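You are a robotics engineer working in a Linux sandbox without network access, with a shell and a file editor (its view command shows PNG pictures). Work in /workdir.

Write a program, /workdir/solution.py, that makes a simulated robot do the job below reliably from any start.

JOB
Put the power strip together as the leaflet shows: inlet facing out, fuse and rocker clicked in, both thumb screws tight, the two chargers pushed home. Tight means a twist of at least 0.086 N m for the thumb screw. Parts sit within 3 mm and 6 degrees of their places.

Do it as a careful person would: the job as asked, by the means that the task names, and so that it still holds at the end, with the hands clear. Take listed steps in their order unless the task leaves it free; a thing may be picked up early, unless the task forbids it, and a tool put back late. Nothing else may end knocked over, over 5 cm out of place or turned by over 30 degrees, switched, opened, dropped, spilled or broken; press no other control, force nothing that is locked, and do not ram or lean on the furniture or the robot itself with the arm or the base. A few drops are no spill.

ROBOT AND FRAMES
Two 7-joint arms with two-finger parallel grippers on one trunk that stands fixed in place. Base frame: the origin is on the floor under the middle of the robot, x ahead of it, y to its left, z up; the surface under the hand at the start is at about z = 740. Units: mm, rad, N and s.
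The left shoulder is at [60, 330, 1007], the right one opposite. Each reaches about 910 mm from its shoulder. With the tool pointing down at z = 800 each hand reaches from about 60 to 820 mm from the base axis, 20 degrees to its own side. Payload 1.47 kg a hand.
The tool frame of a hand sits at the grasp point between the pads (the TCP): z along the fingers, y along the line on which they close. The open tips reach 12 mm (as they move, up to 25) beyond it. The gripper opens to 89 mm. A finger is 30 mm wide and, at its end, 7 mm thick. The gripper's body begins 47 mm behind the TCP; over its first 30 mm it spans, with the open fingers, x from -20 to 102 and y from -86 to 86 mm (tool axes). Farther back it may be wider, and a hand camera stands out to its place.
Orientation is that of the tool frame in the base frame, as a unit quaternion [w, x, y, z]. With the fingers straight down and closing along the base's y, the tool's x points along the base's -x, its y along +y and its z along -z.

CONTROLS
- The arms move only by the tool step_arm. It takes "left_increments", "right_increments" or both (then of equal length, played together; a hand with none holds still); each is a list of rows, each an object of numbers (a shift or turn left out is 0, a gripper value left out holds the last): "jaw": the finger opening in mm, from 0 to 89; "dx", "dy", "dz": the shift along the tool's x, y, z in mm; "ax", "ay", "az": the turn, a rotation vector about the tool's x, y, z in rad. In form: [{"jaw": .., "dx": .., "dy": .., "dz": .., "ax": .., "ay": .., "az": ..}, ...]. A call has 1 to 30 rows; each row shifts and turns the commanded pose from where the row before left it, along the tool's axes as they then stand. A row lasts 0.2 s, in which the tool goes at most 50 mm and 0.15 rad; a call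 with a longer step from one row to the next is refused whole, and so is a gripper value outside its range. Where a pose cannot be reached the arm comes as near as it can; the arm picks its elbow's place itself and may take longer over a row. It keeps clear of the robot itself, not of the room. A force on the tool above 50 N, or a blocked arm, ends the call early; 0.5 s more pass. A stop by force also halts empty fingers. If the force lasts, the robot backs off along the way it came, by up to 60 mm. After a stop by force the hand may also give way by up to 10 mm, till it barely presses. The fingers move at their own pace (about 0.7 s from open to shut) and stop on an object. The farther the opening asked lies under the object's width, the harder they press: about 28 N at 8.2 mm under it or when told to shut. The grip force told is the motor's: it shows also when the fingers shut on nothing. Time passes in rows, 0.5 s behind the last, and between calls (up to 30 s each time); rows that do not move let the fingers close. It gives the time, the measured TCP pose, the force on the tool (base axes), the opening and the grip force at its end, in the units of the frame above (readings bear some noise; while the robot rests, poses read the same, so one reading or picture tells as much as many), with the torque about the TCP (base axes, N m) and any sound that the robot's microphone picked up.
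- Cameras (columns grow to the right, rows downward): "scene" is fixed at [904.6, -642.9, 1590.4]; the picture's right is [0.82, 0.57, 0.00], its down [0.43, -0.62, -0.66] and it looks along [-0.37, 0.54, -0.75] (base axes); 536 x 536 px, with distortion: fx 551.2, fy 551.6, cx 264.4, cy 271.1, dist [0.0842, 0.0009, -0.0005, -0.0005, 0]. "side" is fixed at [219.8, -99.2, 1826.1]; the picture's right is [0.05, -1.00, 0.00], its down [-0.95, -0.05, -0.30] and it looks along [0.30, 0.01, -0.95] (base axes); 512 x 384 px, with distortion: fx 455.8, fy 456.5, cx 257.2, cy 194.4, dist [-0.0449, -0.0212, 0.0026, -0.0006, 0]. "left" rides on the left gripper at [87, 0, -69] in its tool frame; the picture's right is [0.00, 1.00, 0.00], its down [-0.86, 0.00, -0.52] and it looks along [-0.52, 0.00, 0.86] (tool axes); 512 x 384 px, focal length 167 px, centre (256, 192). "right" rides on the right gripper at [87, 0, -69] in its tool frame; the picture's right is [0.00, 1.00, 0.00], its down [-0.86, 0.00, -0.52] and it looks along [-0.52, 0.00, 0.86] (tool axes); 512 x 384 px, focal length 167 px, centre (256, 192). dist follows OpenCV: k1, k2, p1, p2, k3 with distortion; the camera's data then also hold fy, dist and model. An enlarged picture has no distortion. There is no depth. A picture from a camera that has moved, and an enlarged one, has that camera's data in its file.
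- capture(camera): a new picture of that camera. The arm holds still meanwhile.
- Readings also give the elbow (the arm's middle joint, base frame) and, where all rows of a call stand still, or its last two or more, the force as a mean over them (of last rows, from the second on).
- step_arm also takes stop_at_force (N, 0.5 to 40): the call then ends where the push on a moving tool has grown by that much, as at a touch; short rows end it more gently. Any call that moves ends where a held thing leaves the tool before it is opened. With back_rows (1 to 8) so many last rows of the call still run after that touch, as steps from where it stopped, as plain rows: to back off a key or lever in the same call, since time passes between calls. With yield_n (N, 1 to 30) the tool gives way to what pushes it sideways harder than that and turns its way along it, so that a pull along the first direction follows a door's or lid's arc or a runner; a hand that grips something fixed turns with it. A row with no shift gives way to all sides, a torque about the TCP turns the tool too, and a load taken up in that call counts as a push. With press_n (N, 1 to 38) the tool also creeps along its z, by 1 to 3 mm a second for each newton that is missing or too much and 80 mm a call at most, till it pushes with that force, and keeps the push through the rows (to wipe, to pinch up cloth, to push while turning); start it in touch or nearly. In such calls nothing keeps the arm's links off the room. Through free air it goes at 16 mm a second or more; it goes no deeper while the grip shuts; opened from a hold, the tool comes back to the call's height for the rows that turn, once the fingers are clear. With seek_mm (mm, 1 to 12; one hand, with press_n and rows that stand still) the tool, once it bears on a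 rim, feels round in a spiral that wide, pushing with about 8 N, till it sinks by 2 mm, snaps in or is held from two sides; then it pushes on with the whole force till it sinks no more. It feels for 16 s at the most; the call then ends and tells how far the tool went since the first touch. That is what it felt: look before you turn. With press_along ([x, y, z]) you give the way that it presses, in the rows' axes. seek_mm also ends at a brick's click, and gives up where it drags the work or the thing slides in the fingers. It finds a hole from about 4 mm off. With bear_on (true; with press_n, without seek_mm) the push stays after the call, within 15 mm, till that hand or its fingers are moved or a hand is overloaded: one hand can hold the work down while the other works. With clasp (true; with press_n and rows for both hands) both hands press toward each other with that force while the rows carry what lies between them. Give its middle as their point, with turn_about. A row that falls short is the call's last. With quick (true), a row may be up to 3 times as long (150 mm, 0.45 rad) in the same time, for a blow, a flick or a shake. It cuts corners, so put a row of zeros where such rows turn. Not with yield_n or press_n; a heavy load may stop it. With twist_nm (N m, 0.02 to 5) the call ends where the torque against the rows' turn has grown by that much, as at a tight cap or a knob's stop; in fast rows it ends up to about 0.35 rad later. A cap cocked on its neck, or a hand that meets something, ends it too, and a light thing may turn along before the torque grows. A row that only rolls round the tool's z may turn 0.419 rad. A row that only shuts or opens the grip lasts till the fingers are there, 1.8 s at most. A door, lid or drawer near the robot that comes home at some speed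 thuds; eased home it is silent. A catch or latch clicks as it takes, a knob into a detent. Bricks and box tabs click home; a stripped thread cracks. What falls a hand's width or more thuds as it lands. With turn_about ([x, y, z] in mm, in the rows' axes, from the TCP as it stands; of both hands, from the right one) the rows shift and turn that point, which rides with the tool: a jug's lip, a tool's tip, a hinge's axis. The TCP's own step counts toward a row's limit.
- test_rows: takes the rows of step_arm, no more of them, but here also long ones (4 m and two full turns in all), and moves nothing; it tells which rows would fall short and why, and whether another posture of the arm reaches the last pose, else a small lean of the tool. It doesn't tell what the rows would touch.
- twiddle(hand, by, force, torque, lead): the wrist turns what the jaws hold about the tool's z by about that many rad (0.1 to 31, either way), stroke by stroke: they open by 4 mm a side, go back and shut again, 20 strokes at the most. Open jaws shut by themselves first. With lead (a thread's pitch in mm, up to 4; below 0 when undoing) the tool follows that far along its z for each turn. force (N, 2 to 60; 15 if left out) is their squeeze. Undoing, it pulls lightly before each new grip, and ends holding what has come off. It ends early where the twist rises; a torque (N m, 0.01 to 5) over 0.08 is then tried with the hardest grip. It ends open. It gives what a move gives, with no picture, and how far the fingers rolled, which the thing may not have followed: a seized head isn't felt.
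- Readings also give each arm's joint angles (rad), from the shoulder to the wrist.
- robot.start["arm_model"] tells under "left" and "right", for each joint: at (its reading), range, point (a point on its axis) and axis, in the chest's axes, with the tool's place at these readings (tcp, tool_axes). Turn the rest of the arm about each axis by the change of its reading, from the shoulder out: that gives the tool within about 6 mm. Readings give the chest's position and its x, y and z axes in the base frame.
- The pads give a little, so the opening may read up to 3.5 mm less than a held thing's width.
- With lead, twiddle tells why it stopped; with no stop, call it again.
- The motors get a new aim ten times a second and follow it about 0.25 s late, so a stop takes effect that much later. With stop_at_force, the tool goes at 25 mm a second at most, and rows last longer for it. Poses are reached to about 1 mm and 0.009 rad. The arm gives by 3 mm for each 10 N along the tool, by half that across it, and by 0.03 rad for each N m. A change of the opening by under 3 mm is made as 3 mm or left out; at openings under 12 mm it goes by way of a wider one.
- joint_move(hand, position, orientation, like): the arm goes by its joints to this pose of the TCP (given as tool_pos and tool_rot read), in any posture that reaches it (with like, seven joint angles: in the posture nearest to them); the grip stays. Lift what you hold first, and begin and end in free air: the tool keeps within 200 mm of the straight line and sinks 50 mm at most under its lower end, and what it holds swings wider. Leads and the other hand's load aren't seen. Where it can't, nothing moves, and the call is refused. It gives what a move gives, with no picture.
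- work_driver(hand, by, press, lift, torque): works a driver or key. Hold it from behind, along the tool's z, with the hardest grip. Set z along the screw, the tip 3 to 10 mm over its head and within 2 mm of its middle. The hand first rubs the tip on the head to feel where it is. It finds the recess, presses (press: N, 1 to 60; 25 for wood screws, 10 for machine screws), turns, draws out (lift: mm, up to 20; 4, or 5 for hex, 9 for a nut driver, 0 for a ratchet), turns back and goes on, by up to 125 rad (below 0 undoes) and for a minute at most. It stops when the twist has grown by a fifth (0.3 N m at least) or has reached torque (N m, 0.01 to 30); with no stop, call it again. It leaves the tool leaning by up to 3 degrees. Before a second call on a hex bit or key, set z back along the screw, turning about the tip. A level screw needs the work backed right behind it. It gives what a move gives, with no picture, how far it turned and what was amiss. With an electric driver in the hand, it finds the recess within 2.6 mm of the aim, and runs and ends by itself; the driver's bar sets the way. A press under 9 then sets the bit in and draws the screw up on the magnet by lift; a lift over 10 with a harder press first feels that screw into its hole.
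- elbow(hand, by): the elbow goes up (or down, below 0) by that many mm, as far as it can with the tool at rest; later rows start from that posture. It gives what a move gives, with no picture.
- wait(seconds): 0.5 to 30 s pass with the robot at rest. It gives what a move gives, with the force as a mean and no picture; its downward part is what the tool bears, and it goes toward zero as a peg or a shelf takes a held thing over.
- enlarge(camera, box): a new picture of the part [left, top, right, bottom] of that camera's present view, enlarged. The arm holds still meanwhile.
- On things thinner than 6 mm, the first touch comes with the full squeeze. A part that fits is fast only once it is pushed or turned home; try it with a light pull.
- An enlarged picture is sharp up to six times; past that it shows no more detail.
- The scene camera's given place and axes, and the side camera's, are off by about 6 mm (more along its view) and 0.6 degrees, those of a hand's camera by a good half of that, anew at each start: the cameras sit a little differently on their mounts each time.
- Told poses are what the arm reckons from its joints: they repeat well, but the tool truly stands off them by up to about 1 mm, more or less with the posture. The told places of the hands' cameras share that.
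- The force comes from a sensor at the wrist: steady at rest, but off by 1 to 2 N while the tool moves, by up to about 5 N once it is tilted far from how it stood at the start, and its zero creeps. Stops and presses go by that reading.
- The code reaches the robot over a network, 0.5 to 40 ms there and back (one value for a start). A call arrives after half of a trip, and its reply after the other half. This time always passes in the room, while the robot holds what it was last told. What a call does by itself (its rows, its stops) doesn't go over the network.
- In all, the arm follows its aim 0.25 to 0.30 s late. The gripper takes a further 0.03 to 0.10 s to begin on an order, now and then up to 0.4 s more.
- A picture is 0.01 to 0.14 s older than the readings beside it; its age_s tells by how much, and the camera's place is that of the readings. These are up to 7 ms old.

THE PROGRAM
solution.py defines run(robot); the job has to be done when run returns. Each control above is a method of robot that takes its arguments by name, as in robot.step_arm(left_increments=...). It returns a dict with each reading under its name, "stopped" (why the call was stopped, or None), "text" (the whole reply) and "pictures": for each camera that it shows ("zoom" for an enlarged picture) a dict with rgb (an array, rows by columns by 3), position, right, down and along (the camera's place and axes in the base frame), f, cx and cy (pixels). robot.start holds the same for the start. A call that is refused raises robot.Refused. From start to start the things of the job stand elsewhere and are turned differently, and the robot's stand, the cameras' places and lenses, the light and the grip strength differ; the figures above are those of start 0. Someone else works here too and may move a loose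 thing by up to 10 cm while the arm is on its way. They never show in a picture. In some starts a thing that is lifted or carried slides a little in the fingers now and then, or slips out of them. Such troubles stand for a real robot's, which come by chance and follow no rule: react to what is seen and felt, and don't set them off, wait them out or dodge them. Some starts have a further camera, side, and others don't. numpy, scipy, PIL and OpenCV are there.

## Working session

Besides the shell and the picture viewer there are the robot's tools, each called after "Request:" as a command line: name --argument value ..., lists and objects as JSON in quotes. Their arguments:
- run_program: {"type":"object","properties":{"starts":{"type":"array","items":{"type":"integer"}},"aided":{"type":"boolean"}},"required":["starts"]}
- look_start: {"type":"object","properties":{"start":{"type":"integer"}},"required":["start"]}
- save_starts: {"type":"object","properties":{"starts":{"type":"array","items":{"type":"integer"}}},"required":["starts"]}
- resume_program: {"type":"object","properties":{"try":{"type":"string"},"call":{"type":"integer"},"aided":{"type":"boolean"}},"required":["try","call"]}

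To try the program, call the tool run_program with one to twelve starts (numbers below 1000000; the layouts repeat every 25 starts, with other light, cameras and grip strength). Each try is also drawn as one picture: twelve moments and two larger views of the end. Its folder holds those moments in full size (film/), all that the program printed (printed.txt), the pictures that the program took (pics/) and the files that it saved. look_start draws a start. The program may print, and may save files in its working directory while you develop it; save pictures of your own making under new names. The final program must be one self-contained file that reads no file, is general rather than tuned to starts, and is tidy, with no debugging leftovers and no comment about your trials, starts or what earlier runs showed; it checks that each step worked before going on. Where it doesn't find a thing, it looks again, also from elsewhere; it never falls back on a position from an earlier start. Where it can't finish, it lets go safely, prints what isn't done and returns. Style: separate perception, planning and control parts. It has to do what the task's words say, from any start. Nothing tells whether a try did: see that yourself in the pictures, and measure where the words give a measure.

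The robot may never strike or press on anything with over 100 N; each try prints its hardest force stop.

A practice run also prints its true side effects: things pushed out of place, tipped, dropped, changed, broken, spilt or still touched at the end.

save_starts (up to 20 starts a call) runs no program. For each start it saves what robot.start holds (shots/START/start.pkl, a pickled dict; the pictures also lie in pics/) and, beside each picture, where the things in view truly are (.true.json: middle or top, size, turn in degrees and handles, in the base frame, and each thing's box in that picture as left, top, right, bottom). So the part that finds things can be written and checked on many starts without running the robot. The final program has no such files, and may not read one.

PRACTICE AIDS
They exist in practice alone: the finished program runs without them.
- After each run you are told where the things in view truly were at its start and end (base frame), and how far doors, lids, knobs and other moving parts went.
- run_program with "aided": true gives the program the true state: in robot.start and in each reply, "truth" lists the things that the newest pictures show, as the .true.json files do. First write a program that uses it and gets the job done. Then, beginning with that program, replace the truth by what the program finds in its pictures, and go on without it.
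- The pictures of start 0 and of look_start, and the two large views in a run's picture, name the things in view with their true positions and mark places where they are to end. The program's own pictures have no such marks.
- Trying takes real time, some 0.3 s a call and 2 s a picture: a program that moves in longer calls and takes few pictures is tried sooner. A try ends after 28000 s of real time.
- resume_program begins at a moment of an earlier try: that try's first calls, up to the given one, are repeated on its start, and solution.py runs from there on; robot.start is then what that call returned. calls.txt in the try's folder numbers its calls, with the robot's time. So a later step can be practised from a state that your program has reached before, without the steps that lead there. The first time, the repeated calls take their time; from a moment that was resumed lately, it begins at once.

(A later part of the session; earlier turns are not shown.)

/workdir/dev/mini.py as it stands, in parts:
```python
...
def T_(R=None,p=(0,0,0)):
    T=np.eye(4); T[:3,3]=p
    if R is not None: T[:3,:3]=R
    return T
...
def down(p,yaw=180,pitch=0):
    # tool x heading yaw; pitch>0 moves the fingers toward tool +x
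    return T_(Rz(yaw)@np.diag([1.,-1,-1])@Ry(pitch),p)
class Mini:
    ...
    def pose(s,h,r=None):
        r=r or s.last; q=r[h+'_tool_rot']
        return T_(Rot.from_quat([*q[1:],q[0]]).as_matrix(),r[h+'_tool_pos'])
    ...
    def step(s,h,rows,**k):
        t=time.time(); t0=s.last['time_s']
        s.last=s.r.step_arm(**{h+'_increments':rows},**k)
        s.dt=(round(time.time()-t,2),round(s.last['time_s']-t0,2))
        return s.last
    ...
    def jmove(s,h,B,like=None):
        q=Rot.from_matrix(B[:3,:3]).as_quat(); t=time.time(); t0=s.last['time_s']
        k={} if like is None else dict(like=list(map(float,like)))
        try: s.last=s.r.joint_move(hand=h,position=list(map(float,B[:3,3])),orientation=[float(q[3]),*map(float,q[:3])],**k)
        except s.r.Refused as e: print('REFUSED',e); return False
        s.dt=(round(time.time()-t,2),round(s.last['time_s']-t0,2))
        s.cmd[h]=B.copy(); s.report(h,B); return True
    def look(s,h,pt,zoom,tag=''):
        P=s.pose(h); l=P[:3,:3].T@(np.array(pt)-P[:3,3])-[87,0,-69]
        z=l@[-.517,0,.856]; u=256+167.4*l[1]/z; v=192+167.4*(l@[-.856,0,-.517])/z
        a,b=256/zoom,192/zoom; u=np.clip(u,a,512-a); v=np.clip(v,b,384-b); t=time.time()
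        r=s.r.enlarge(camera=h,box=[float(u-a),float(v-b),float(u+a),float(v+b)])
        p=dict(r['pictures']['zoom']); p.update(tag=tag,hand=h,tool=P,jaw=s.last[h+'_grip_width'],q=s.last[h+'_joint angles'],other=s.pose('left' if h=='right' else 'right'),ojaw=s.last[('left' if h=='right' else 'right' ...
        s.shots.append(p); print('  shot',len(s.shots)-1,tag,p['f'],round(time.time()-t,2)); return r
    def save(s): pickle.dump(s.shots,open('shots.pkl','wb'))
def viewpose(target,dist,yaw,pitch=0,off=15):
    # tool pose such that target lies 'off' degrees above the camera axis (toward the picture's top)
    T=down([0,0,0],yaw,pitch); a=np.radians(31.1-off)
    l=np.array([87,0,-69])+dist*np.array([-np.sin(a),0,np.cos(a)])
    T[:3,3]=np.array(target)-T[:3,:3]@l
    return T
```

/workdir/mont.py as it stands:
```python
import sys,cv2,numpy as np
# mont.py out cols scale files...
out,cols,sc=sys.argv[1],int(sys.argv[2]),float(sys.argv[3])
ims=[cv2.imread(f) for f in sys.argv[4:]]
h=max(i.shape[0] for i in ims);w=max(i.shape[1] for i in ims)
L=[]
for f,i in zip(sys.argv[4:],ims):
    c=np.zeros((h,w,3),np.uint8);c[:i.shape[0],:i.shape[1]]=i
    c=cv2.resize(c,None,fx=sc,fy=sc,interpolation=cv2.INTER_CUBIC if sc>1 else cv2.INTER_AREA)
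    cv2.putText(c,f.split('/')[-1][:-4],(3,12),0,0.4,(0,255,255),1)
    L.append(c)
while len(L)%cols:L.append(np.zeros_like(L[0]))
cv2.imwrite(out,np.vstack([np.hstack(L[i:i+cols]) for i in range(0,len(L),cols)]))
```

Request:
run_program --starts '[0]'

```text
start 0: the program ran to its end; ended at 69 s after 43 calls; force stops 0; side effects: none; picture: runs/004_start0/film.png
truly, at the start (base frame, mm): copper earth bar middle [568.0, 260.0, 757.0], turned -77.0 degrees; brass contact rail middle [642.0, 316.0, 758.0], turned 81.0 degrees; brass contact rail middle [711.0, 143.0, 750.0], turned 90.0 degrees; mains inlet middle [462.0, -21.0, 752.0], turned -15.0 degrees; switch block middle [437.0, 102.0, 759.0], turned -133.0 degrees; socket cup middle [448.0, -328.0, 758.0], turned -173.0 degrees; socket cup middle [453.0, -236.0, 758.0], turned -161.0 degrees; socket cup middle [459.0, -522.0, 758.0], turned -75.0 degrees; socket cup middle [604.0, -400.0, 758.0], turned -47.0 degrees; strip cover middle [697.0, -137.0, 756.0], turned -86.0 degrees; cartridge fuse middle [426.0, -68.0, 743.0], turned -92.0 degrees; red rocker middle [482.0, -145.0, 748.0], turned -1.0 degrees; thumb screw middle [748.0, 146.0, 749.0], turned -166.0 degrees; thumb screw middle [431.0, -156.0, 749.0], turned 62.0 degrees; green charger middle [821.0, 206.0, 758.0], turned -108.0 degrees; yellow charger middle [467.0, 40.0, 758.0], turned -10.0 degrees
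truly, at the end (base frame, mm): copper earth bar middle [568.0, 260.0, 757.0], turned -77.0 degrees; brass contact rail middle [642.0, 316.0, 758.0], turned 81.0 degrees; brass contact rail middle [711.0, 143.0, 750.0], turned 90.0 degrees; mains inlet middle [462.0, -21.0, 752.0], turned -15.0 degrees; switch block middle [437.0, 102.0, 759.0], turned -133.0 degrees; socket cup middle [448.0, -328.0, 758.0], turned -173.0 degrees; socket cup middle [453.0, -236.0, 758.0], turned -161.0 degrees; socket cup middle [459.0, -522.0, 758.0], turned -75.0 degrees; socket cup middle [604.0, -400.0, 758.0], turned -47.0 degrees; strip cover middle [697.0, -137.0, 756.0], turned -86.0 degrees; cartridge fuse middle [426.0, -68.0, 743.0], turned -92.0 degrees; red rocker middle [482.0, -145.0, 748.0], turned -1.0 degrees; thumb screw middle [748.0, 146.0, 749.0], turned -166.0 degrees; thumb screw middle [431.0, -156.0, 749.0], turned 62.0 degrees; green charger middle [821.0, 206.0, 758.0], turned -108.0 degrees; yellow charger middle [467.0, 40.0, 758.0], turned -10.0 degrees
rm was blocked (upper arm on something outside); the commanded pose is now the measured one
right [ 600. -600.  880.] err [-320.7  384.5    2.6] [-0.23 -1.03  0.8 ] q [ 1.78 -1.62 -1.04  2.79 -1.11  1.8   1.45] F [0.0, -0.1, -0.1] w 88.8 (0.75, 0.9) stopped in row 2 (right hand): the arm was blocked (upper arm on something outside); the commanded pose is now the measured one
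right [ 560. -200.  900.] err [-278.1  -17.8  -14.3] [-0.34 -1.26  0.92] q [ 1.78 -1.61 -1.03  2.78 -1.1   1.8   1.44] F [0.0, 0.1, 0.0] w 88.8 (0.74, 0.9) stopped (right hand): the arm was blocked; the commanded pose is now the measured one
right [ 560. -200.  900.] err [0.6 0.3 0.3] [ 0.    0.11 -0.11] q [ 0.73  0.26 -0.51  1.96  0.15  0.97  0.15] F [0.0, 0.0, 0.1] w 88.8 (1.85, 3.0) None
right [ 600. -100.  880.] err [-0.1 -0.9  0.4] [-0.11  0.11 -0.11] q [ 0.74  0.51 -0.41  1.66  0.23  1.03  0.26] F [-0.3, -0.1, -0.2] w 88.8 (1.09, 1.9) None
right [ 500. -100.  880.] err [ 0.2 -0.6  0.1] [-0.11  0.11 -0.11] q [ 0.88  0.21 -0.42  2.07  0.11  0.89  0.41] F [0.0, 0.0, 0.0] w 88.8 (1.33, 2.0) None
right [ 500. -100.  880.] err [ 0.7 -0.2 -0.3] [ 0.11 -0.13  0.04] q [ 1.02  0.03 -0.52  2.44 -1.69  0.34  2.08] F [-0.1, 1.6, 0.8] w 88.8 (1.09, 1.7) None
right [ 500. -100.  880.] err [ 0.6 -0.4  0.3] [0.   0.01 0.18] q [ 0.71  0.81 -0.88  1.82 -1.69 -1.42  0.75] F [0.0, -0.7, 0.0] w 88.8 (3.04, 4.9) None
right [ 500. -100.  880.] err [-0.3 -0.5  0.5] [13.64 -0.03 -0.08] q [ 0.92  1.25 -0.93  0.7  -2.77 -1.65  1.95] F [-0.1, 0.5, 0.4] w 88.8 (2.42, 3.5) None
right [ 560. -200.  900.] err [-0.3  0.1  0.6] [ 0.11 -0.2   0.  ] q [ 0.59  0.23 -0.36  1.97  0.1   0.95  2.28] F [0.0, 0.1, -0.1] w 88.8 (3.46, 5.7) None
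time_s: 69.1
left_tool_pos: [401.0, 348.7, 1000.5]
left_tool_rot: [0.002, -0.171, 0.985, 0.001]
left_contact_force: [-0.9, -0.1, -0.5]
left_ft_torque: [0.02, -0.13, 0.0]
left_grip_width: 88.8
left_finger_force: 0.1
left_joint angles: [0.456, -0.513, -0.426, 2.381, -0.22, 1.239, -2.648]
left_elbow: [-22.0, 395.0, 1285.8]
right_tool_pos: [559.7, -199.9, 900.6]
right_tool_rot: [0.002, -0.5, 0.866, 0.0]
right_contact_force: [0.0, 0.1, -0.1]
right_ft_torque: [-0.02, 0.0, 0.0]
right_grip_width: 88.8
right_finger_force: 0.2
right_joint angles: [0.592, 0.232, -0.36, 1.967, 0.099, 0.955, 2.278]
right_elbow: [166.0, -281.0, 1281.0]
chest position: [0.0, 0.1, 1006.7]
chest axes: [[1.0, 0.0, 0.0], [0.0, 1.0, 0.0], [0.0, 0.0, 1.0]]
hardest press of base, trunk or arm so far: 34 N
stops so far: 3
```

```bash
cd /workdir; d=$(ls -d runs/* | tail -1); ls $d; cat $d/printed.txt
```

```text
calls.txt
film
film.png
pics
printed.txt
shots.pkl
solution.py
/workdir/runs/004_start0 2
left [ 400.  350. 1000.] err [-0.2 -0.3 -0.1] [ 0.15 -0.21 -0.3 ] q [ 0.45 -0.52 -0.43  2.38 -0.22  1.24 -2.65] F [-0.1, 0.1, -0.4] w 88.8 (1.27, 2.2) None
time_s: 2.2
left_tool_pos: [399.8, 349.7, 999.9]
left_tool_rot: [0.002, -0.171, 0.985, 0.001]
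left_contact_force: [-0.1, 0.1, -0.4]
left_ft_torque: [-0.02, -0.03, 0.01]
left_grip_width: 88.8
left_finger_force: 0.0
left_joint angles: [0.454, -0.517, -0.428, 2.384, -0.222, 1.239, -2.648]
left_elbow: [-23.1, 395.0, 1285.0]
right_tool_pos: [545.4, -289.0, 999.1]
right_tool_rot: [0.0, 0.001, 1.0, 0.001]
right_contact_force: [-0.1, 0.0, -0.1]
right_ft_torque: [0.0, -0.02, 0.0]
right_grip_width: 88.8
right_finger_force: 0.1
right_joint angles: [1.866, -0.553, -1.508, 1.873, -0.567, 1.347, -2.632]
right_elbow: [153.8, -460.1, 1257.8]
left joints allow a turn about the tool's z of: [1.396, -6.283]
chest position: [0.0, 0.1, 1006.7]
chest axes: [[1.0, 0.0, 0.0], [0.0, 1.0, 0.0], [0.0, 0.0, 1.0]] dict_keys(['stopped', 'text', 'time_s', 'left_tool_pos', 'left_tool_rot', 'left_contact_force', 'left_ft_torque', 'left_grip_width', 'left_finger_force', 'left_joint angles', 'left_elbow', 'right_tool_pos', 'right_tool_rot', 'right_contact_force', 'right_ft_torque', 'right_grip_width', 'right_finger_force', 'right_joint angles', 'right_elbow', "left joints allow a turn about the tool's z of", 'chest position', 'chest axes', 'pictures']) <class 'dict'> dict_keys([])
right [ 560. -200.  900.] err [0.  0.1 0.1] [ 0.    0.23 -0.11] q [ 2.28 -0.65 -1.82  1.92 -0.69  1.15 -2.41] F [-0.1, 0.2, 0.1] w 88.8 (0.69, 1.2) None
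right [ 560. -200.  900.] err [0.  0.2 0. ] [0. 0. 0.] q [ 2.28 -0.65 -1.81  1.92 -0.69  1.15 -2.41] F [-0.2, 0.0, -0.1] w 88.8 (0.44, 0.7) None
right [ 560. -200.  900.] err [0.  0.1 0. ] [0. 0. 0.] q [ 2.28 -0.65 -1.81  1.92 -0.69  1.15 -2.41] F [-0.1, 0.0, -0.1] w 88.8 (0.42, 0.7) None
right [ 560. -200.  900.] err [0.  0.2 0. ] [0. 0. 0.] q [ 2.28 -0.65 -1.81  1.92 -0.69  1.15 -2.41] F [-0.1, 0.0, -0.1] w 88.8 (0.44, 0.8) None
right [ 560.3 -200.   900. ] err [ 0.  -0.9  0. ] [ 0.    0.   -0.11] q [ 2.27 -0.65 -1.82  1.92 -0.7   1.15 -2.41] F [-0.1, 0.0, 0.0] w 88.8 (0.76, 0.7) None
right [ 560.6 -200.   900. ] err [-0.3 -0.9  0. ] [ 0.    0.   -0.11] q [ 2.28 -0.65 -1.82  1.92 -0.7   1.15 -2.41] F [-0.2, 0.0, -0.2] w 88.8 (0.47, 0.8) None
right [ 560.9 -200.   900. ] err [-0.6 -0.9  0. ] [ 0.    0.   -0.11] q [ 2.28 -0.65 -1.82  1.92 -0.7   1.15 -2.41] F [-0.1, 0.0, 0.0] w 88.8 (0.45, 0.7) None
right [ 561.2 -200.   900. ] err [ 0.  -0.1  0.1] [ 0.    0.   -0.11] q [ 2.28 -0.65 -1.82  1.92 -0.7   1.15 -2.41] F [0.0, 0.0, 0.2] w 88.8 (0.47, 0.8) None
from measured
right [ 560. -200.  900.] err [-0.6  0.   0. ] [0. 0. 0.] q [ 2.27 -0.65 -1.81  1.92 -0.7   1.15 -2.41] F [0.1, 0.1, 0.0] w 88.8 (0.49, 0.8) None
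right [ 560. -200.  900.] err [ 1.  -0.5  0.1] [ 0.    0.   -0.11] q [ 2.28 -0.65 -1.82  1.92 -0.7   1.15 -2.41] F [0.0, 0.1, -0.2] w 88.8 (0.46, 0.7) None
right [ 560. -200.  900.] err [-0.4 -0.2 -0.1] [0.   0.   0.46] q [ 2.27 -0.65 -1.81  1.92 -0.7   1.15 -2.42] F [0.1, 0.0, -0.1] w 88.8 (0.46, 0.7) None
  shot 0 f 167.4 0.61
1.00 times; it has an f, cx and cy of its own dict_keys(['stopped', 'text', '1.00 times; it has an f, cx and cy of its own', 'pictures']) {'position': array([ 472.6, -201.3,  968.3]), 'right': array([-0.01,  1.  ,  0.  ]), 'down': array([0.86, 0.01, 0.52]), 'along': array([ 0.52,  0.01, -0.86]), 'f': 167.4, 'cx': 256.0, 'cy': 192.0, 'age_s': 0.035}
taken dict_keys(['stopped', 'text', 'taken', 'pictures'])
{'stopped': None, 'text': 'right hand would fall short: row 2, 3, 4, 5 (row 2: joint 1 at its end (1 is at the shoulder); short by 6.0 mm and 0.0 rad; another posture of the arm reaches the last pose)', 'right hand would fall short': 'row 2, 3, 4, 5 (row 2: joint 1 at its end (1 is at the shoulder); short by 6.0 mm and 0.0 rad; another posture of the arm reaches the last pose)', 'pictures': {}}
right [ 560. -200.  900.] err [-0.7 -0.7 -0.5] [0.  0.  0.2] q [ 2.32 -0.56 -1.9   1.93 -0.6   1.09 -1.95] F [0.1, -0.1, -0.1] w 88.8 (0.88, 1.5) None
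right [ 560. -200.  900.] err [-0.6  0.4 -0.7] [-0.08  0.24  0.32] q [ 2.45 -0.42 -2.08  1.94 -0.43  1.03 -1.02] F [0.0, 0.1, 0.0] w 88.8 (1.33, 2.1) None
right [ 560. -200.  900.] err [-0.2  0.  -0.3] [ 0.04 -0.11  0.18] q [ 2.57 -0.34 -2.24  1.96 -0.32  0.99 -0.31] F [-0.1, 0.0, -0.1] w 88.8 (1.07, 1.8) None
right [ 560. -200.  900.] err [-0.7  0.  -0.8] [0.11 0.   0.11] q [ 2.66 -0.31 -2.34  1.96 -0.27  0.98  0.44] F [0.1, 0.0, -0.2] w 88.8 (1.3, 1.7) None
right [ 560. -200.  900.] err [-0.5 -0.1 -0.4] [ 0.11 -0.04  0.23] q [ 2.65 -0.31 -2.34  1.96 -0.27  0.98  1.23] F [0.0, 0.1, 0.0] w 88.8 (1.05, 1.8) None
right [ 560. -200.  900.] err [-0.7  0.3 -0.2] [ 0.08 -0.08 -0.  ] q [ 2.65 -0.31 -2.33  1.96 -0.27  0.98  2.02] F [0.0, 0.0, 0.0] w 88.8 (1.02, 1.7) None
right [ 560. -200.  900.] err [-0.6  0.3 -0.4] [ 0.04 -0.11  0.18] q [ 2.71 -0.29 -2.4   1.96 -0.24  0.97  2.78] F [0.0, 0.1, 0.0] w 88.8 (1.29, 1.7) None
right [ 560. -200.  900.] err [-1.   0.3 -0.3] [ 0.   -0.16  0.16] q [ 2.58 -0.33 -2.25  1.96 -0.31  0.99  2.04] F [-0.1, 0.0, -0.1] w 88.8 (1.04, 1.8) None
right [ 560. -200.  900.] err [-0.1  0.3  0.2] [-0.11 -0.23  0.23] q [ 2.38 -0.47 -1.99  1.94 -0.5   1.05  0.61] F [-0.1, 0.0, 0.0] w 88.8 (1.71, 3.0) None
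right [ 650. -200.  880.] err [-0.2  0.2 -0.9] [0.   0.   0.23] q [ 2.66 -0.77 -2.18  1.54 -0.66  1.19  0.6 ] F [0.0, 0.1, 0.0] w 88.8 (0.89, 1.1) None
right [ 700. -200.  880.] err [-0.8  0.8 -0.3] [ 0.   -0.11  0.23] q [ 2.81 -0.92 -2.24  1.24 -0.7   1.3   0.54] F [-0.4, -0.2, -0.1] w 88.8 (0.53, 1.0) None
right [ 740. -200.  880.] err [-0.7  0.7  0.9] [ 0.   -0.23  0.23] q [ 2.96 -1.07 -2.29  0.89 -0.73  1.43  0.45] F [0.1, 0.0, 0.3] w 88.8 (0.43, 0.7) None
right [ 760. -200.  880.] err [-0.6  0.4 -0.9] [ 0.11 -0.23  0.11] q [ 3.06 -1.36 -1.64  0.5  -1.41  1.71  0.42] F [0.1, 0.0, -0.2] w 88.8 (0.97, 1.8) None
right [ 780. -200.  880.] err [-20.7   0.2  -0.6] [ 0.11 -0.23  0.11] q [ 3.06 -1.36 -1.64  0.5  -1.41  1.71  0.42] F [0.0, 0.1, 0.0] w 88.8 (0.43, 0.8) None
right [ 800. -200.  880.] err [-39.8   0.3  -0.5] [ 0.11 -0.34  0.11] q [ 3.08 -1.36 -1.65  0.47 -1.41  1.71  0.41] F [0.1, 0.2, -0.1] w 88.8 (0.64, 0.7) None
time_s: 34.0
left_tool_pos: [400.7, 349.5, 1000.5]
left_tool_rot: [0.002, -0.171, 0.985, 0.001]
left_contact_force: [-0.2, 0.2, 0.0]
left_ft_torque: [-0.02, -0.03, 0.0]
left_grip_width: 88.8
left_finger_force: 0.1
left_joint angles: [0.454, -0.513, -0.428, 2.381, -0.222, 1.239, -2.649]
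left_elbow: [-23.1, 395.1, 1285.9]
right_tool_pos: [760.2, -199.7, 879.5]
right_tool_rot: [-0.001, 1.0, 0.001, 0.003]
right_contact_force: [0.1, 0.2, -0.1]
right_ft_torque: [-0.03, 0.01, 0.0]
right_grip_width: 88.8
right_finger_force: 0.1
right_joint angles: [3.079, -1.365, -1.648, 0.471, -1.41, 1.714, 0.41]
right_elbow: [350.1, -295.9, 1063.0]
right hand out of reach, approached as far as the arm can: row 1 (row 1: joint 1 at its end (1 is at the shoulder); short by 19.0 mm and 0.0 rad)
right joints allow a turn about the tool's z of: [2.618, -3.491]
chest position: [0.0, 0.1, 1006.7]
chest axes: [[1.0, 0.0, 0.0], [0.0, 1.0, 0.0], [0.0, 0.0, 1.0]]
right [ 600. -200.  880.] err [-39.3   0.4  -2.4] [ 0.23 -0.46  0.23] q [ 2.25 -1.35 -1.42  1.89 -1.31  1.63  1.02] F [-0.1, 0.2, -0.1] w 88.8 (1.3, 2.5) None
right [600. 100. 880.] err [-40.9 -33.8  -2.3] [ 0.23 -0.46  0.23] q [ 3.06 -1.31 -1.57  1.31 -1.33  1.63  1.23] F [0.0, -0.1, 0.0] w 88.8 (1.62, 2.7) None
right [300.   0. 880.] err [-40.3 -35.2  -4.8] [ 0.11 -0.46  0.23] q [ 2.5  -1.32 -1.26  2.48 -1.18  1.56  1.87] F [-0.1, 0.0, 0.0] w 88.8 (1.79, 3.0) None
right [ 300. -400.  880.] err [-30.  195.    2.5] [ 0.   -1.03  0.69] q [ 1.82 -1.61 -1.04  2.8  -1.09  1.78  1.5 ] F [-0.1, 0.0, -0.3] w 88.8 (1.34, 2.4) stopped in row 6 (right hand): the arm was blocked (upper arm on something outside); the commanded pose is now the measured one
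right [ 600. -600.  880.] err [-320.7  384.5    2.6] [-0.23 -1.03  0.8 ] q [ 1.78 -1.62 -1.04  2.79 -1.11  1.8   1.45] F [0.0, -0.1, -0.1] w 88.8 (0.75, 0.9) stopped in row 2 (right hand): the arm was blocked (upper arm on something outside); the commanded pose is now the measured one
right [ 560. -200.  900.] err [-278.1  -17.8  -14.3] [-0.34 -1.26  0.92] q [ 1.78 -1.61 -1.03  2.78 -1.1   1.8   1.44] F [0.0, 0.1, 0.0] w 88.8 (0.74, 0.9) stopped (right hand): the arm was blocked; the commanded pose is now the measured one
right [ 560. -200.  900.] err [0.6 0.3 0.3] [ 0.    0.11 -0.11] q [ 0.73  0.26 -0.51  1.96  0.15  0.97  0.15] F [0.0, 0.0, 0.1] w 88.8 (1.85, 3.0) None
right [ 600. -100.  880.] err [-0.1 -0.9  0.4] [-0.11  0.11 -0.11] q [ 0.74  0.51 -0.41  1.66  0.23  1.03  0.26] F [-0.3, -0.1, -0.2] w 88.8 (1.09, 1.9) None
right [ 500. -100.  880.] err [ 0.2 -0.6  0.1] [-0.11  0.11 -0.11] q [ 0.88  0.21 -0.42  2.07  0.11  0.89  0.41] F [0.0, 0.0, 0.0] w 88.8 (1.33, 2.0) None
right [ 500. -100.  880.] err [ 0.7 -0.2 -0.3] [ 0.11 -0.13  0.04] q [ 1.02  0.03 -0.52  2.44 -1.69  0.34  2.08] F [-0.1, 1.6, 0.8] w 88.8 (1.09, 1.7) None
right [ 500. -100.  880.] err [ 0.6 -0.4  0.3] [0.   0.01 0.18] q [ 0.71  0.81 -0.88  1.82 -1.69 -1.42  0.75] F [0.0, -0.7, 0.0] w 88.8 (3.04, 4.9) None
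right [ 500. -100.  880.] err [-0.3 -0.5  0.5] [13.64 -0.03 -0.08] q [ 0.92  1.25 -0.93  0.7  -2.77 -1.65  1.95] F [-0.1, 0.5, 0.4] w 88.8 (2.42, 3.5) None
right [ 560. -200.  900.] err [-0.3  0.1  0.6] [ 0.11 -0.2   0.  ] q [ 0.59  0.23 -0.36  1.97  0.1   0.95  2.28] F [0.0, 0.1, -0.1] w 88.8 (3.46, 5.7) None
time_s: 69.1
left_tool_pos: [401.0, 348.7, 1000.5]
left_tool_rot: [0.002, -0.171, 0.985, 0.001]
left_contact_force: [-0.9, -0.1, -0.5]
left_ft_torque: [0.02, -0.13, 0.0]
left_grip_width: 88.8
left_finger_force: 0.1
left_joint angles: [0.456, -0.513, -0.426, 2.381, -0.22, 1.239, -2.648]
left_elbow: [-22.0, 395.0, 1285.8]
right_tool_pos: [559.7, -199.9, 900.6]
right_tool_rot: [0.002, -0.5, 0.866, 0.0]
right_contact_force: [0.0, 0.1, -0.1]
right_ft_torque: [-0.02, 0.0, 0.0]
right_grip_width: 88.8
right_finger_force: 0.2
right_joint angles: [0.592, 0.232, -0.36, 1.967, 0.099, 0.955, 2.278]
right_elbow: [166.0, -281.0, 1281.0]
chest position: [0.0, 0.1, 1006.7]
chest axes: [[1.0, 0.0, 0.0], [0.0, 1.0, 0.0], [0.0, 0.0, 1.0]]
hardest press of base, trunk or arm so far: 34 N
stops so far: 3
```

```bash
cd /workdir
python - <<'E'
import pickle,numpy as np
from scipy.spatial.transform import Rotation as Rot
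np.set_printoptions(precision=3,suppress=True,linewidth=200)
for s in (0,3):
  d=pickle.load(open(f'/workdir/shots/{s}/start.pkl','rb'))
  for h in('left','right'):
    m=d['arm_model'][h];T=np.eye(4)
    print(h)
    for i in range(7):
        p=np.array(m['point'][i]);a=np.array(m['axis'][i])
        print(i+1,T[:3,:3]@p+T[:3,3],T[:3,:3]@a)
        R=Rot.from_rotvec(-a*m['at'][i]).as_matrix();E=np.eye(4);E[:3,:3]=R;E[:3,3]=p-R@p;T=T@E
    print(T[:3,:3]@m['tcp']+T[:3,3],(T[:3,:3]@np.array(m['tool_axes']).T).round(3).tolist())
E
```

```text
left
1 [ 60. 330.   0.] [ 0.  0. -1.]
2 [ 60. 330.   0.] [-0.  1.  0.]
3 [ 59.976 329.979 292.964] [-0.  0. -1.]
4 [112.513 329.964 292.998] [-0.  1. -0.]
5 [ 34.987 330.016 635.437] [ 0.  0. -1.]
6 [ 34.987 330.016 635.437] [-0.  1. -0.]
7 [-41.045 329.93  732.388] [ 0. -0. -1.]
[-40.996 329.866 882.188] [[-1.0, 0.0, -0.0], [-0.0, -1.0, 0.0], [-0.0, 0.0, 1.0]]
right
1 [  60. -330.    0.] [0. 0. 1.]
2 [  60. -330.    0.] [-0.  1.  0.]
3 [  59.991 -329.956  292.995] [ 0. -0.  1.]
4 [ 112.565 -329.927  293.042] [0. 1. 0.]
5 [  35.115 -329.909  635.559] [0. 0. 1.]
6 [  35.115 -329.909  635.559] [0. 1. 0.]
7 [ -40.853 -329.984  732.662] [0. 0. 1.]
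[ -40.875 -330.032  882.363] [[-1.0, -0.0, 0.0], [0.0, -1.0, 0.0], [0.0, 0.0, 1.0]]
left
1 [ 60. 330.   0.] [ 0.  0. -1.]
2 [ 60. 330.   0.] [0. 1. 0.]
3 [ 59.936 329.988 293.027] [ 0.  0. -1.]
4 [112.494 329.954 293.047] [ 0.  1. -0.]
5 [ 35.051 330.022 635.572] [ 0.  0. -1.]
6 [ 35.051 330.022 635.572] [ 0.  1. -0.]
7 [-40.939 329.999 732.481] [ 0.  0. -1.]
[-40.984 329.99  882.281] [[-1.0, -0.0, -0.0], [0.0, -1.0, -0.0], [-0.0, -0.0, 1.0]]
right
1 [  60. -330.    0.] [0. 0. 1.]
2 [  60. -330.    0.] [-0.  1.  0.]
3 [  59.995 -329.989  292.983] [ 0. -0.  1.]
4 [ 112.571 -329.961  293.024] [-0.  1.  0.]
5 [  35.166 -330.048  635.458] [ 0. -0.  1.]
6 [  35.166 -330.048  635.458] [0. 1. 0.]
7 [ -40.853 -330.055  732.392] [ 0. -0.  1.]
[ -40.883 -330.07   882.192] [[-1.0, -0.0, 0.0], [0.0, -1.0, -0.0], [0.0, -0.0, 1.0]]
```

```bash
cd /workdir; cat >> dev/mini.py <<'E'
UPPER=np.array([52.5,0,293.]);FORE=np.array([-77.5,0,342.5]);HAND=np.array([-76.,0,246.8])
LIM=np.array([[-3.054,3.054],[-2.024,2.059],[-3.054,3.054],[-.052,3.159],[-3.054,3.054],[-1.658,3.106],[-3.054,3.054]])
def rz(a):
    a=np.asarray(a,float);c,s=np.cos(a),np.sin(a);o=np.zeros_like(a)
    return np.stack([c,-s,o,s,c,o,o,o,o+1],-1).reshape(a.shape+(3,3))
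def ry(a):
    a=np.asarray(a,float);c,s=np.cos(a),np.sin(a);o=np.zeros_like(a)
    return np.stack([c,o,s,o,o+1,o,-s,o,c],-1).reshape(a.shape+(3,3))
def SG(h): return np.array([-1,1,-1,1,-1,1,-1.]) if h=='left' else np.ones(7)
def SH(h): return np.array([60,330 if h=='left' else -330,1007.])
def fk(h,q):
    q=np.array(q)*SG(h);R=rz(q[0])@ry(q[1])@rz(q[2]);E=SH(h)+R@UPPER;R=R@ry(q[3]);W=E+R@FORE;R=R@rz(q[4])@ry(q[5])
    return T_(R@rz(q[6]+np.pi),W+R@HAND)
def ik(h,T):
    q7=np.tile(np.linspace(-2.9,2.9,233),2);sg=np.repeat([1,-1],233)
    R6=T[:3,:3]@rz(-q7-np.pi);w=T[:3,3]-R6@HAND-SH(h);d=np.linalg.norm(w,axis=1);w=w/d[:,None]
    la,lb=np.linalg.norm(UPPER),np.linalg.norm(FORE);c=(d*d-la*la-lb*lb)/(2*la*lb);ok=abs(c)<1
    q4=np.arccos(np.clip(c,-1,1))+.3998;l=UPPER+ry(q4)@FORE;al=np.arctan2(l[:,0],l[:,2]);be=q4-al
    y6=R6[:,:,1];k=(y6*w).sum(1);e1=y6-k[:,None]*w;n=np.linalg.norm(e1,axis=1);e1/=n[:,None];e2=np.cross(w,e1)
    cs=-k/np.tan(be)/n;ok&=abs(cs)<1;cs=np.clip(cs,-1,1);x=cs[:,None]*e1+(sg*np.sqrt(1-cs*cs))[:,None]*e2
    R3=np.stack([x,np.cross(w,x),w],-1)@ry(-al);M=np.swapaxes(R3@ry(q4),1,2)@R6
    q5=np.arctan2(-M[:,0,1],M[:,1,1]);q6=np.arctan2(-M[:,2,0],M[:,2,2])
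    s=np.where(R3[:,2,0]<0,1,-1);q2=s*np.arccos(np.clip(R3[:,2,2],-1,1));q1=np.arctan2(s*R3[:,1,2],s*R3[:,0,2]);q3=np.arctan2(s*R3[:,2,1],-s*R3[:,2,0])
    side=np.cross([0,0,1],w);side/=np.linalg.norm(side,axis=1)[:,None];sw=np.arctan2(-(x*side).sum(1),-(x*np.cross(w,side)).sum(1))
    Q=np.stack([q1,q2,q3,q4,q5,q6,q7],1)*SG(h);ok&=((Q>LIM[:,0]+.1)&(Q<LIM[:,1]-.1)).all(1)
    cost=sw**2+3*np.maximum(0,.4-abs(q6))**2+1e9*~ok;i=cost.argmin()
    return Q[i] if ok[i] else None
def go(m,h,T):
    q=ik(h,T)
    if q is None: print('no ik',T[:3,3]);return False
    print('like',q,end=' ');return m.jmove(h,T,q)
E
python - <<'E'
exec(open('/workdir/dev/mini.py').read())
print(fk('right',[1.864, -0.553, -1.508, 1.873, -0.567, 1.347, -2.632]),fk('left',[0.654, -0.396, -0.281, 2.189, -0.108, 1.335, -2.719]))
for h,T in [('right',down([560,-200,900],0)),('left',down([560,0,900],100,45)),('left',down([300,300,900],0,0)),('right',down([560,-200,900],180,-30)),('right',down([560,-300,900],180,0)),('right',down([700,-200,800],0,45))]:
    t=time.time();q=ik(h,T);print(q,abs(fk(h,q)-T).max(),time.time()-t)
E
cat > exp/e2.py <<'E'
def run(robot):
    m=Mini(robot)
    go(m,'left',down([350,450,1000],60))
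    h='right'
    def shot(h,p,dist,yaw,pitch,zoom,tag,off=20):
        T=viewpose(p,dist,yaw,pitch,off)
        if T[2,3]<850: print('low',T[2,3]); return
        if go(m,h,T): m.look(h,p,zoom,tag)
    for y in (45,-60,-165):
        for yaw,pitch in ((0,0),(90,0),(150,10),(-90,0)):
            shot(h,[588,y,755],185,yaw,pitch,4,'base')
    m.look(h,[588,-60,755],1,'full')
    for yaw,pitch in ((0,0),(100,0),(-120,10)):
        shot(h,[453,-236,760],180,yaw,pitch,6,'cup',off=12)
        shot(h,[456,-150,750],185,yaw,pitch,6,'rocker_screw',off=15)
        shot(h,[450,-55,750],185,yaw,pitch,5,'fuse_inlet',off=15)
    for y in (-50,-230):
        for yaw,pitch in ((0,0),(160,0)):
            shot(h,[697,y,770],185,yaw,pitch,3,'cover')
    go(m,h,down([600,-500,880],0))
    for j in (89,60,40,20,0):
        m.step(h,[dict(jaw=j)]);P=m.pose(h); print(m.last['right_grip_width'],m.last['right_finger_force'],m.dt)
        m.look(h,P[:3,3]+P[:3,2]*10,2.5,'jaw')
    m.step(h,[dict(jaw=89)])
    go(m,h,down([350,-450,1000],-60))
    h='left'
    for yaw,pitch in ((0,0),(100,0),(-120,10),(150,0)):
        shot(h,[467,40,758],180,yaw,pitch,6,'charger',off=12)
        shot(h,[437,102,758],180,yaw,pitch,6,'switch',off=12)
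        shot(h,[462,-21,755],180,yaw,pitch,6,'inlet',off=12)
        shot(h,[711,143,750],200,yaw,pitch,2.8,'rail',off=20)
        m.look(h,[725,150,750],6,'rail_screw')
        shot(h,[568,260,755],200,yaw,pitch,2.5,'bar',off=20)
        m.look(h,[568,260,755],6,'bar_mid')
        shot(h,[588,45,755],185,yaw,pitch,4,'base')
    m.save()
E
cat dev/mini.py exp/e2.py > solution.py
```

```text
[[  -1.      0.     -0.    545.02]
 [   0.      1.      0.   -289.52]
 [   0.      0.     -1.    999.03]
 [   0.      0.      0.      1.  ]] [[  -1.     -0.     -0.    409.57]
 [  -0.      1.     -0.    215.32]
 [   0.     -0.     -1.   1045.27]
 [   0.      0.      0.      1.  ]]
[ 0.28  0.22 -0.02  1.96  0.01  0.96  0.25] 0.006120682704022329 0.002246379852294922
Traceback (most recent call last):
  File "<stdin>", line 4, in <module>
  File "<string>", line 75, in fk
TypeError: unsupported operand type(s) for *: 'NoneType' and 'float'
```

Request:
run_program --starts '[0]'

```text
start 0: the program ran to its end; ended at 153 s after 115 calls; force stops 0; side effects: none; picture: runs/005_start0/film.png
truly, at the start (base frame, mm): copper earth bar middle [568.0, 260.0, 757.0], turned -77.0 degrees; brass contact rail middle [642.0, 316.0, 758.0], turned 81.0 degrees; brass contact rail middle [711.0, 143.0, 750.0], turned 90.0 degrees; mains inlet middle [462.0, -21.0, 752.0], turned -15.0 degrees; switch block middle [437.0, 102.0, 759.0], turned -133.0 degrees; socket cup middle [448.0, -328.0, 758.0], turned -173.0 degrees; socket cup middle [453.0, -236.0, 758.0], turned -161.0 degrees; socket cup middle [459.0, -522.0, 758.0], turned -75.0 degrees; socket cup middle [604.0, -400.0, 758.0], turned -47.0 degrees; strip cover middle [697.0, -137.0, 756.0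], turned -86.0 degrees; cartridge fuse middle [426.0, -68.0, 743.0], turned -92.0 degrees; red rocker middle [482.0, -145.0, 748.0], turned -1.0 degrees; thumb screw middle [748.0, 146.0, 749.0], turned -166.0 degrees; thumb screw middle [431.0, -156.0, 749.0], turned 62.0 degrees; green charger middle [821.0, 206.0, 758.0], turned -108.0 degrees; yellow charger middle [467.0, 40.0, 758.0], turned -10.0 degrees
truly, at the end (base frame, mm): copper earth bar middle [568.0, 260.0, 757.0], turned -77.0 degrees; brass contact rail middle [642.0, 316.0, 758.0], turned 81.0 degrees; brass contact rail middle [711.0, 143.0, 750.0], turned 90.0 degrees; mains inlet middle [462.0, -21.0, 752.0], turned -15.0 degrees; switch block middle [437.0, 102.0, 759.0], turned -133.0 degrees; socket cup middle [448.0, -328.0, 758.0], turned -173.0 degrees; socket cup middle [453.0, -236.0, 758.0], turned -161.0 degrees; socket cup middle [459.0, -522.0, 758.0], turned -75.0 degrees; socket cup middle [604.0, -400.0, 758.0], turned -47.0 degrees; strip cover middle [697.0, -137.0, 756.0], turned -86.0 degrees; cartridge fuse middle [426.0, -68.0, 743.0], turned -92.0 degrees; red rocker middle [482.0, -145.0, 748.0], turned -1.0 degrees; thumb screw middle [748.0, 146.0, 749.0], turned -166.0 degrees; thumb screw middle [431.0, -156.0, 749.0], turned 62.0 degrees; green charger middle [821.0, 206.0, 758.0], turned -108.0 degrees; yellow charger middle [467.0, 40.0, 758.0], turned -10.0 degrees
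 [489.61  79.17 852.68] err [-0.31 -0.27  0.42] [ 0.08 -0.02 -0.03] q [ 0.48  0.24 -0.02  2.09  0.24  0.84 -1.79] F [-0.2, 0.4, 0.2] w 88.8 (3.89, 6.1) None
  shot 46 charger 1003.5 0.53
like [ 0.34  0.56 -0.02  1.64 -2.93 -0.99  1.25] left [459.61 141.17 852.68] err [-0.11  0.63 -0.28] [-0.01 -0.06  0.14] q [ 0.38  0.56 -0.08  1.64 -2.89 -1.    1.22] F [-0.5, -0.1, 0.3] w 88.8 (2.89, 4.6) None
  shot 47 switch 1003.5 0.33
low 849.6753588002988
like [ 0.12  1.13  0.04  0.58  0.13  1.5  -1.98] left [745.93 203.5  866.9 ] err [-0.23  0.1  -0.3 ] [ 0.13  0.14 -0.04] q [ 0.09  1.14  0.12  0.56  0.04  1.51 -1.95] F [0.0, -0.1, 0.3] w 88.8 (3.11, 4.6) None
  shot 48 rail 468.8 0.5
  shot 49 rail_screw 1003.5 0.27
like [-0.03  0.41 -0.01  1.77  0.17  1.06 -2.23] left [602.93 320.5  871.9 ] err [0.37 0.7  0.3 ] [-0.07  0.04  0.13] q [-0.08  0.41  0.04  1.77  0.15  1.06 -2.21] F [-0.1, 0.1, 0.3] w 88.8 (1.45, 2.1) None
  shot 50 bar 418.5 0.4
  shot 51 bar_mid 1004.3 0.32
like [ 0.32  0.59 -0.    1.54  0.2   1.05 -1.87] left [623.07 105.75 856.91] err [-0.17 -1.25 -0.31] [-0.09  0.27 -0.14] q [ 0.29  0.6   0.04  1.54  0.18  1.06 -1.86] F [-0.4, 0.2, 0.0] w 88.8 (0.94, 1.3) None
  shot 52 base 669.5 0.34
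like [ 0.15  0.36  0.5   1.96 -0.22  0.88 -2.9 ] left [491.34  25.95 859.09] err [-0.34 -1.05 -0.09] [ 0.16 -0.28 -0.27] q [ 0.15  0.36  0.5   1.96 -0.23  0.88 -2.9 ] F [-0.6, -0.2, 0.1] w 88.8 (1.25, 2.0) None
  shot 53 charger 1004.3 0.34
like [ 0.35  0.63  0.3   1.51  2.94 -1.04  0.18] left [461.34  87.95 859.09] err [ 0.06 -0.05 -0.19] [ 0.14  0.08 -0.02] q [ 0.33  0.64  0.34  1.5   2.91 -1.04  0.2 ] F [-0.5, -0.1, -0.1] w 88.8 (2.84, 4.3) None
  shot 54 switch 1004.3 0.51
like [ 0.56  0.43  0.16  1.81 -0.09  0.91 -2.9 ] left [486.34 -35.05 856.09] err [ 0.26  0.35 -0.19] [ 0.08 -0.14 -0.16] q [ 0.55  0.43  0.18  1.81 -0.1   0.91 -2.9 ] F [-0.6, -0.2, 0.2] w 88.8 (2.75, 4.4) None
  shot 55 inlet 1004.3 0.35
no ik [753.   118.75 877.26]
  shot 56 rail_screw 1004.3 0.29
like [ 0.13  0.38  0.04  1.8  -0.02  0.97  2.8 ] left [610.   235.75 882.26] err [ 0.6   0.25 -0.16] [-0.33  0.09 -0.13] q [ 0.14  0.38  0.03  1.8  -0.01  0.96  2.79] F [-0.2, 0.1, 0.0] w 88.8 (4.51, 7.2) None
  shot 57 bar 418.5 0.49
  shot 58 bar_mid 1003.5 0.29
like [ 0.86  0.8  -0.55  1.28  0.42  1.18  2.9 ] left [632.5   19.31 867.54] err [-0.3  -0.41 -0.44] [-0.11  0.03  0.2 ] q [ 0.85  0.79 -0.55  1.28  0.42  1.18  2.9 ] F [-1.0, -0.5, -0.1] w 88.8 (1.24, 1.7) None
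  shot 59 base 669.5 0.37
```

```bash
cd /workdir; d=$(ls -d runs/* | tail -1); grep -v shot $d/printed.txt | head -22 | cut -c1-200; grep -c shot $d/printed.txt; grep -E 'low|REF|no ik|stopp' $d/printed.txt;  grep -B1 ' jaw ' $d/printed.txt; grep shot $d/printed.txt | awk '{printf "%s:%s ",$2,$3}'
```

```text
like [-0.4  -0.56  0.01  2.46  0.01  1.24  0.65] left [ 350.  450. 1000.] err [-0.4  0.1  0.3] [-0.1  -0.06  0.16] q [-0.4  -0.56  0.01  2.46  0.01  1.25  0.65] F [0.2, 0.0, 0.3] w 88.8 (2.91, 4.6) No
like [ 0.65  0.55  0.02  1.57 -0.01  1.02  0.67] right [536.62  45.   867.54] err [ 0.58  0.1  -0.04] [ 0.   -0.23  0.11] q [ 0.65  0.55  0.02  1.58 -0.02  1.01  0.68] F [0.1, -0.1, 0.1] w 88.8 (2.9, 
like [ 0.56  0.6  -0.01  1.5   0.01  1.04 -1.03] right [588.    -6.38 867.54] err [0.1  0.48 0.16] [-0.08  0.24  0.16] q [ 0.54  0.6   0.02  1.49 -0.01  1.05 -1.02] F [-0.1, 0.1, -0.2] w 88.8 (1.66, 2
like [ 0.47  1.01  0.    0.82  0.15  1.41 -2.17] right [648.75   9.93 856.91] err [ 0.15 -0.53 -0.01] [-0.22 -0.08 -0.12] q [ 0.47  1.    0.02  0.83  0.13  1.41 -2.17] F [-0.1, -0.3, -0.1] w 88.8 (1.3
like [ 0.68  0.85 -0.    1.08  0.    1.21  2.25] right [588.    96.38 867.54] err [-0.2   0.22 -0.54] [0.08 0.24 0.16] q [ 0.7   0.85 -0.04  1.08  0.03  1.22  2.23] F [0.2, 0.0, -0.2] w 88.8 (3.48, 5.
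like [ 0.49  0.36  0.03  1.86 -0.01  0.91  0.52] right [536.62 -60.   867.54] err [-0.12 -0.2  -0.04] [ 0.23 -0.11  0.11] q [ 0.47  0.36  0.05  1.87 -0.02  0.91  0.53] F [0.0, 0.1, -0.2] w 88.8 (1.68,
like [ 0.38  0.44  0.01  1.75 -0.    0.95 -1.18] right [ 588.   -111.38  867.54] err [ 0.   -0.32 -0.54] [ 0.    0.16 -0.16] q [ 0.35  0.44  0.04  1.75 -0.02  0.95 -1.16] F [0.0, 0.0, -0.1] w 88.8 (1.
like [ 0.32  0.77  0.03  1.23  0.12  1.26 -2.33] right [648.75 -95.07 856.91] err [-0.35 -0.03 -0.11] [ 0.04 -0.03 -0.03] q [ 0.29  0.77  0.07  1.23  0.09  1.26 -2.31] F [0.0, -0.5, -0.6] w 88.8 (1.28
like [ 0.53  0.59  0.02  1.51 -0.01  1.04  2.12] right [588.    -8.62 867.54] err [ 0.7  -0.08  0.26] [ 0.24 -0.08 -0.  ] q [0.55 0.59 0.   1.51 0.   1.04 2.11] F [0.0, 0.0, -0.2] w 88.8 (3.53, 5.7) N
like [ 0.37  0.23 -0.04  2.05  0.01  0.86  0.32] right [ 536.62 -165.    867.54] err [ 0.18 -0.4   0.16] [-0.11  0.11 -0.11] q [ 0.34  0.23 -0.01  2.05  0.    0.86  0.33] F [0.2, 0.0, 0.2] w 88.8 (1.7
like [ 0.18  0.34  0.03  1.9  -0.01  0.9  -1.35] right [ 588.   -216.38  867.54] err [ 0.5  -0.52 -0.04] [ 0.    0.16 -0.16] q [ 0.18  0.34  0.03  1.9  -0.01  0.91 -1.35] F [0.1, 0.2, -0.1] w 88.8 (1.
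like [ 0.19  0.66 -0.02  1.4   0.14  1.21 -2.5 ] right [ 648.75 -200.07  856.91] err [-0.55  0.47 -0.31] [-0.11 -0.11 -0.13] q [ 0.21  0.66 -0.04  1.41  0.14  1.21 -2.5 ] F [-0.1, -0.6, -0.3] w 88.8 (
like [ 0.41  0.43 -0.03  1.76  0.01  0.95  1.95] right [ 588.   -113.62  867.54] err [-0.1  -0.08 -0.54] [-0.24  0.24 -0.08] q [ 0.42  0.44 -0.04  1.75  0.02  0.95  1.95] F [0.2, -0.2, 0.0] w 88.8 (3.
like [ 0.24 -0.14  0.01  2.53  0.    0.75  0.25] right [ 424.9  -236.    861.09] err [ 0.   -0.8   0.21] [ 0.23 -0.11 -0.11] q [ 0.23 -0.15  0.01  2.54  0.01  0.75  0.24] F [0.0, 0.1, 0.2] w 88.8 (1.6
like [ 0.65 -0.06 -0.19  2.44 -0.02  0.75  0.47] right [ 420.3  -150.    858.74] err [ 0.1   0.1  -0.14] [ 0.11  0.11 -0.11] q [ 0.61 -0.06 -0.15  2.44 -0.01  0.75  0.47] F [0.1, -0.1, 0.1] w 88.8 (0.
like [ 0.77  0.08 -0.11  2.28  0.01  0.78  0.65] right [414.3  -55.   858.74] err [ 0.5  -1.   -0.14] [ 0.23  0.11 -0.11] q [ 0.69  0.08 -0.04  2.28  0.01  0.78  0.65] F [-0.2, -0.1, -0.1] w 88.8 (1.0
like [ 0.24 -0.06 -0.08  2.44 -0.01  0.76 -1.57] right [ 457.88 -263.67  861.09] err [0.12 0.77 0.21] [ 0.25 -0.06 -0.34] q [ 0.41 -0.06 -0.24  2.44 -0.01  0.76 -1.56] F [0.0, 0.0, -0.1] w 88.8 (2.35,
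like [ 0.36  0.02 -0.02  2.36  0.    0.77 -1.4 ] right [ 462.2  -185.15  858.74] err [-0.2  -0.45  0.46] [ 0.09 -0.07 -0.1 ] q [ 0.48  0.02 -0.14  2.36  0.01  0.76 -1.4 ] F [0.0, 0.0, 0.1] w 88.8 (1.1
like [ 0.54  0.13  0.01  2.22 -0.    0.79 -1.2 ] right [456.2  -90.15 858.74] err [-0.5  -0.45 -0.04] [-0.16 -0.01 -0.18] q [ 0.58  0.13 -0.04  2.23  0.01  0.79 -1.2 ] F [-0.2, -0.1, 0.2] w 88.8 (0.65
like [ 0.29  0.14  0.07  2.19 -0.15  0.95  2.55] right [ 475.61 -196.83  854.68] err [ 0.09 -0.77 -0.08] [-0.03  0.19  0.12] q [ 0.33  0.14  0.03  2.19 -0.14  0.95  2.54] F [-0.1, 0.1, 0.0] w 88.8 (3.
like [ 0.56  0.29 -0.04  2.   -0.09  1.    2.67] right [ 483.02 -103.2   850.89] err [-0.02 -0.2   0.21] [-0.03  0.19  0.12] q [ 0.56  0.29 -0.03  2.   -0.09  1.01  2.67] F [-0.1, 0.0, 0.0] w 88.8 (1.
like [ 0.65  0.44  0.04  1.78 -0.09  1.09  2.82] right [477.02  -8.2  850.89] err [ 0.38 -0.2  -0.09] [-0.18  0.24  0.12] q [ 0.66  0.44  0.02  1.77 -0.08  1.1   2.82] F [0.1, -0.3, 0.0] w 88.8 (0.64,
60
no ik [745.28 -67.57 882.54]
low 849.6753588002988
no ik [753.   118.75 877.26]
88.8 0.1 (0.48, 0.7)
  shot 25 jaw 418.5 0.36
60.0 0.0 (0.67, 1.2)
  shot 26 jaw 418.5 0.51
40.0 0.0 (0.72, 1.2)
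  shot 27 jaw 418.5 0.34
20.0 0.0 (0.61, 0.9)
  shot 28 jaw 418.5 0.32
0.0 22.1 (0.73, 1.2)
  shot 29 jaw 418.5 0.34
0:base 1:base 2:base 3:base 4:base 5:base 6:base 7:base 8:base 9:base 10:base 11:base 12:full 13:cup 14:rocker_screw 15:fuse_inlet 16:cup 17:rocker_screw 18:fuse_inlet 19:cup 20:rocker_screw 21:fuse_inlet 22:cover 23:cover 24:cover 25:jaw 26:jaw 27:jaw 28:jaw 29:jaw 30:charger 31:switch 32:inlet 33:rail 34:rail_screw 35:bar 36:bar_mid 37:base 38:charger 39:switch 40:inlet 41:rail 42:rail_screw 43:bar 44:bar_mid 45:base 46:charger 47:switch 48:rail 49:rail_screw 50:bar 51:bar_mid 52:base 53:charger 54:switch 55:inlet 56:rail_screw 57:bar 58:bar_mid 59:base 
```

```bash
cd /workdir; mkdir -p d1; cp runs/005_start0/shots.pkl d1/; python - <<'E'
import pickle,cv2
S=pickle.load(open('d1/shots.pkl','rb'))
for i,s in enumerate(S): cv2.imwrite(f'd1/{i}.png',s['rgb'][:,:,::-1])
E
python mont.py v/a.png 3 1 d1/{0,1,2,3,5,9,10,12,25,27,29,22}.png; python mont.py v/b.png 3 1 d1/{13,16,19,14,17,20,15,18,30,38,46,53}.png; python mont.py v/c.png 3 1 d1/{31,39,32,40,33,34,42,49,35,36,44,24}.png
```

```text
(no output)
```

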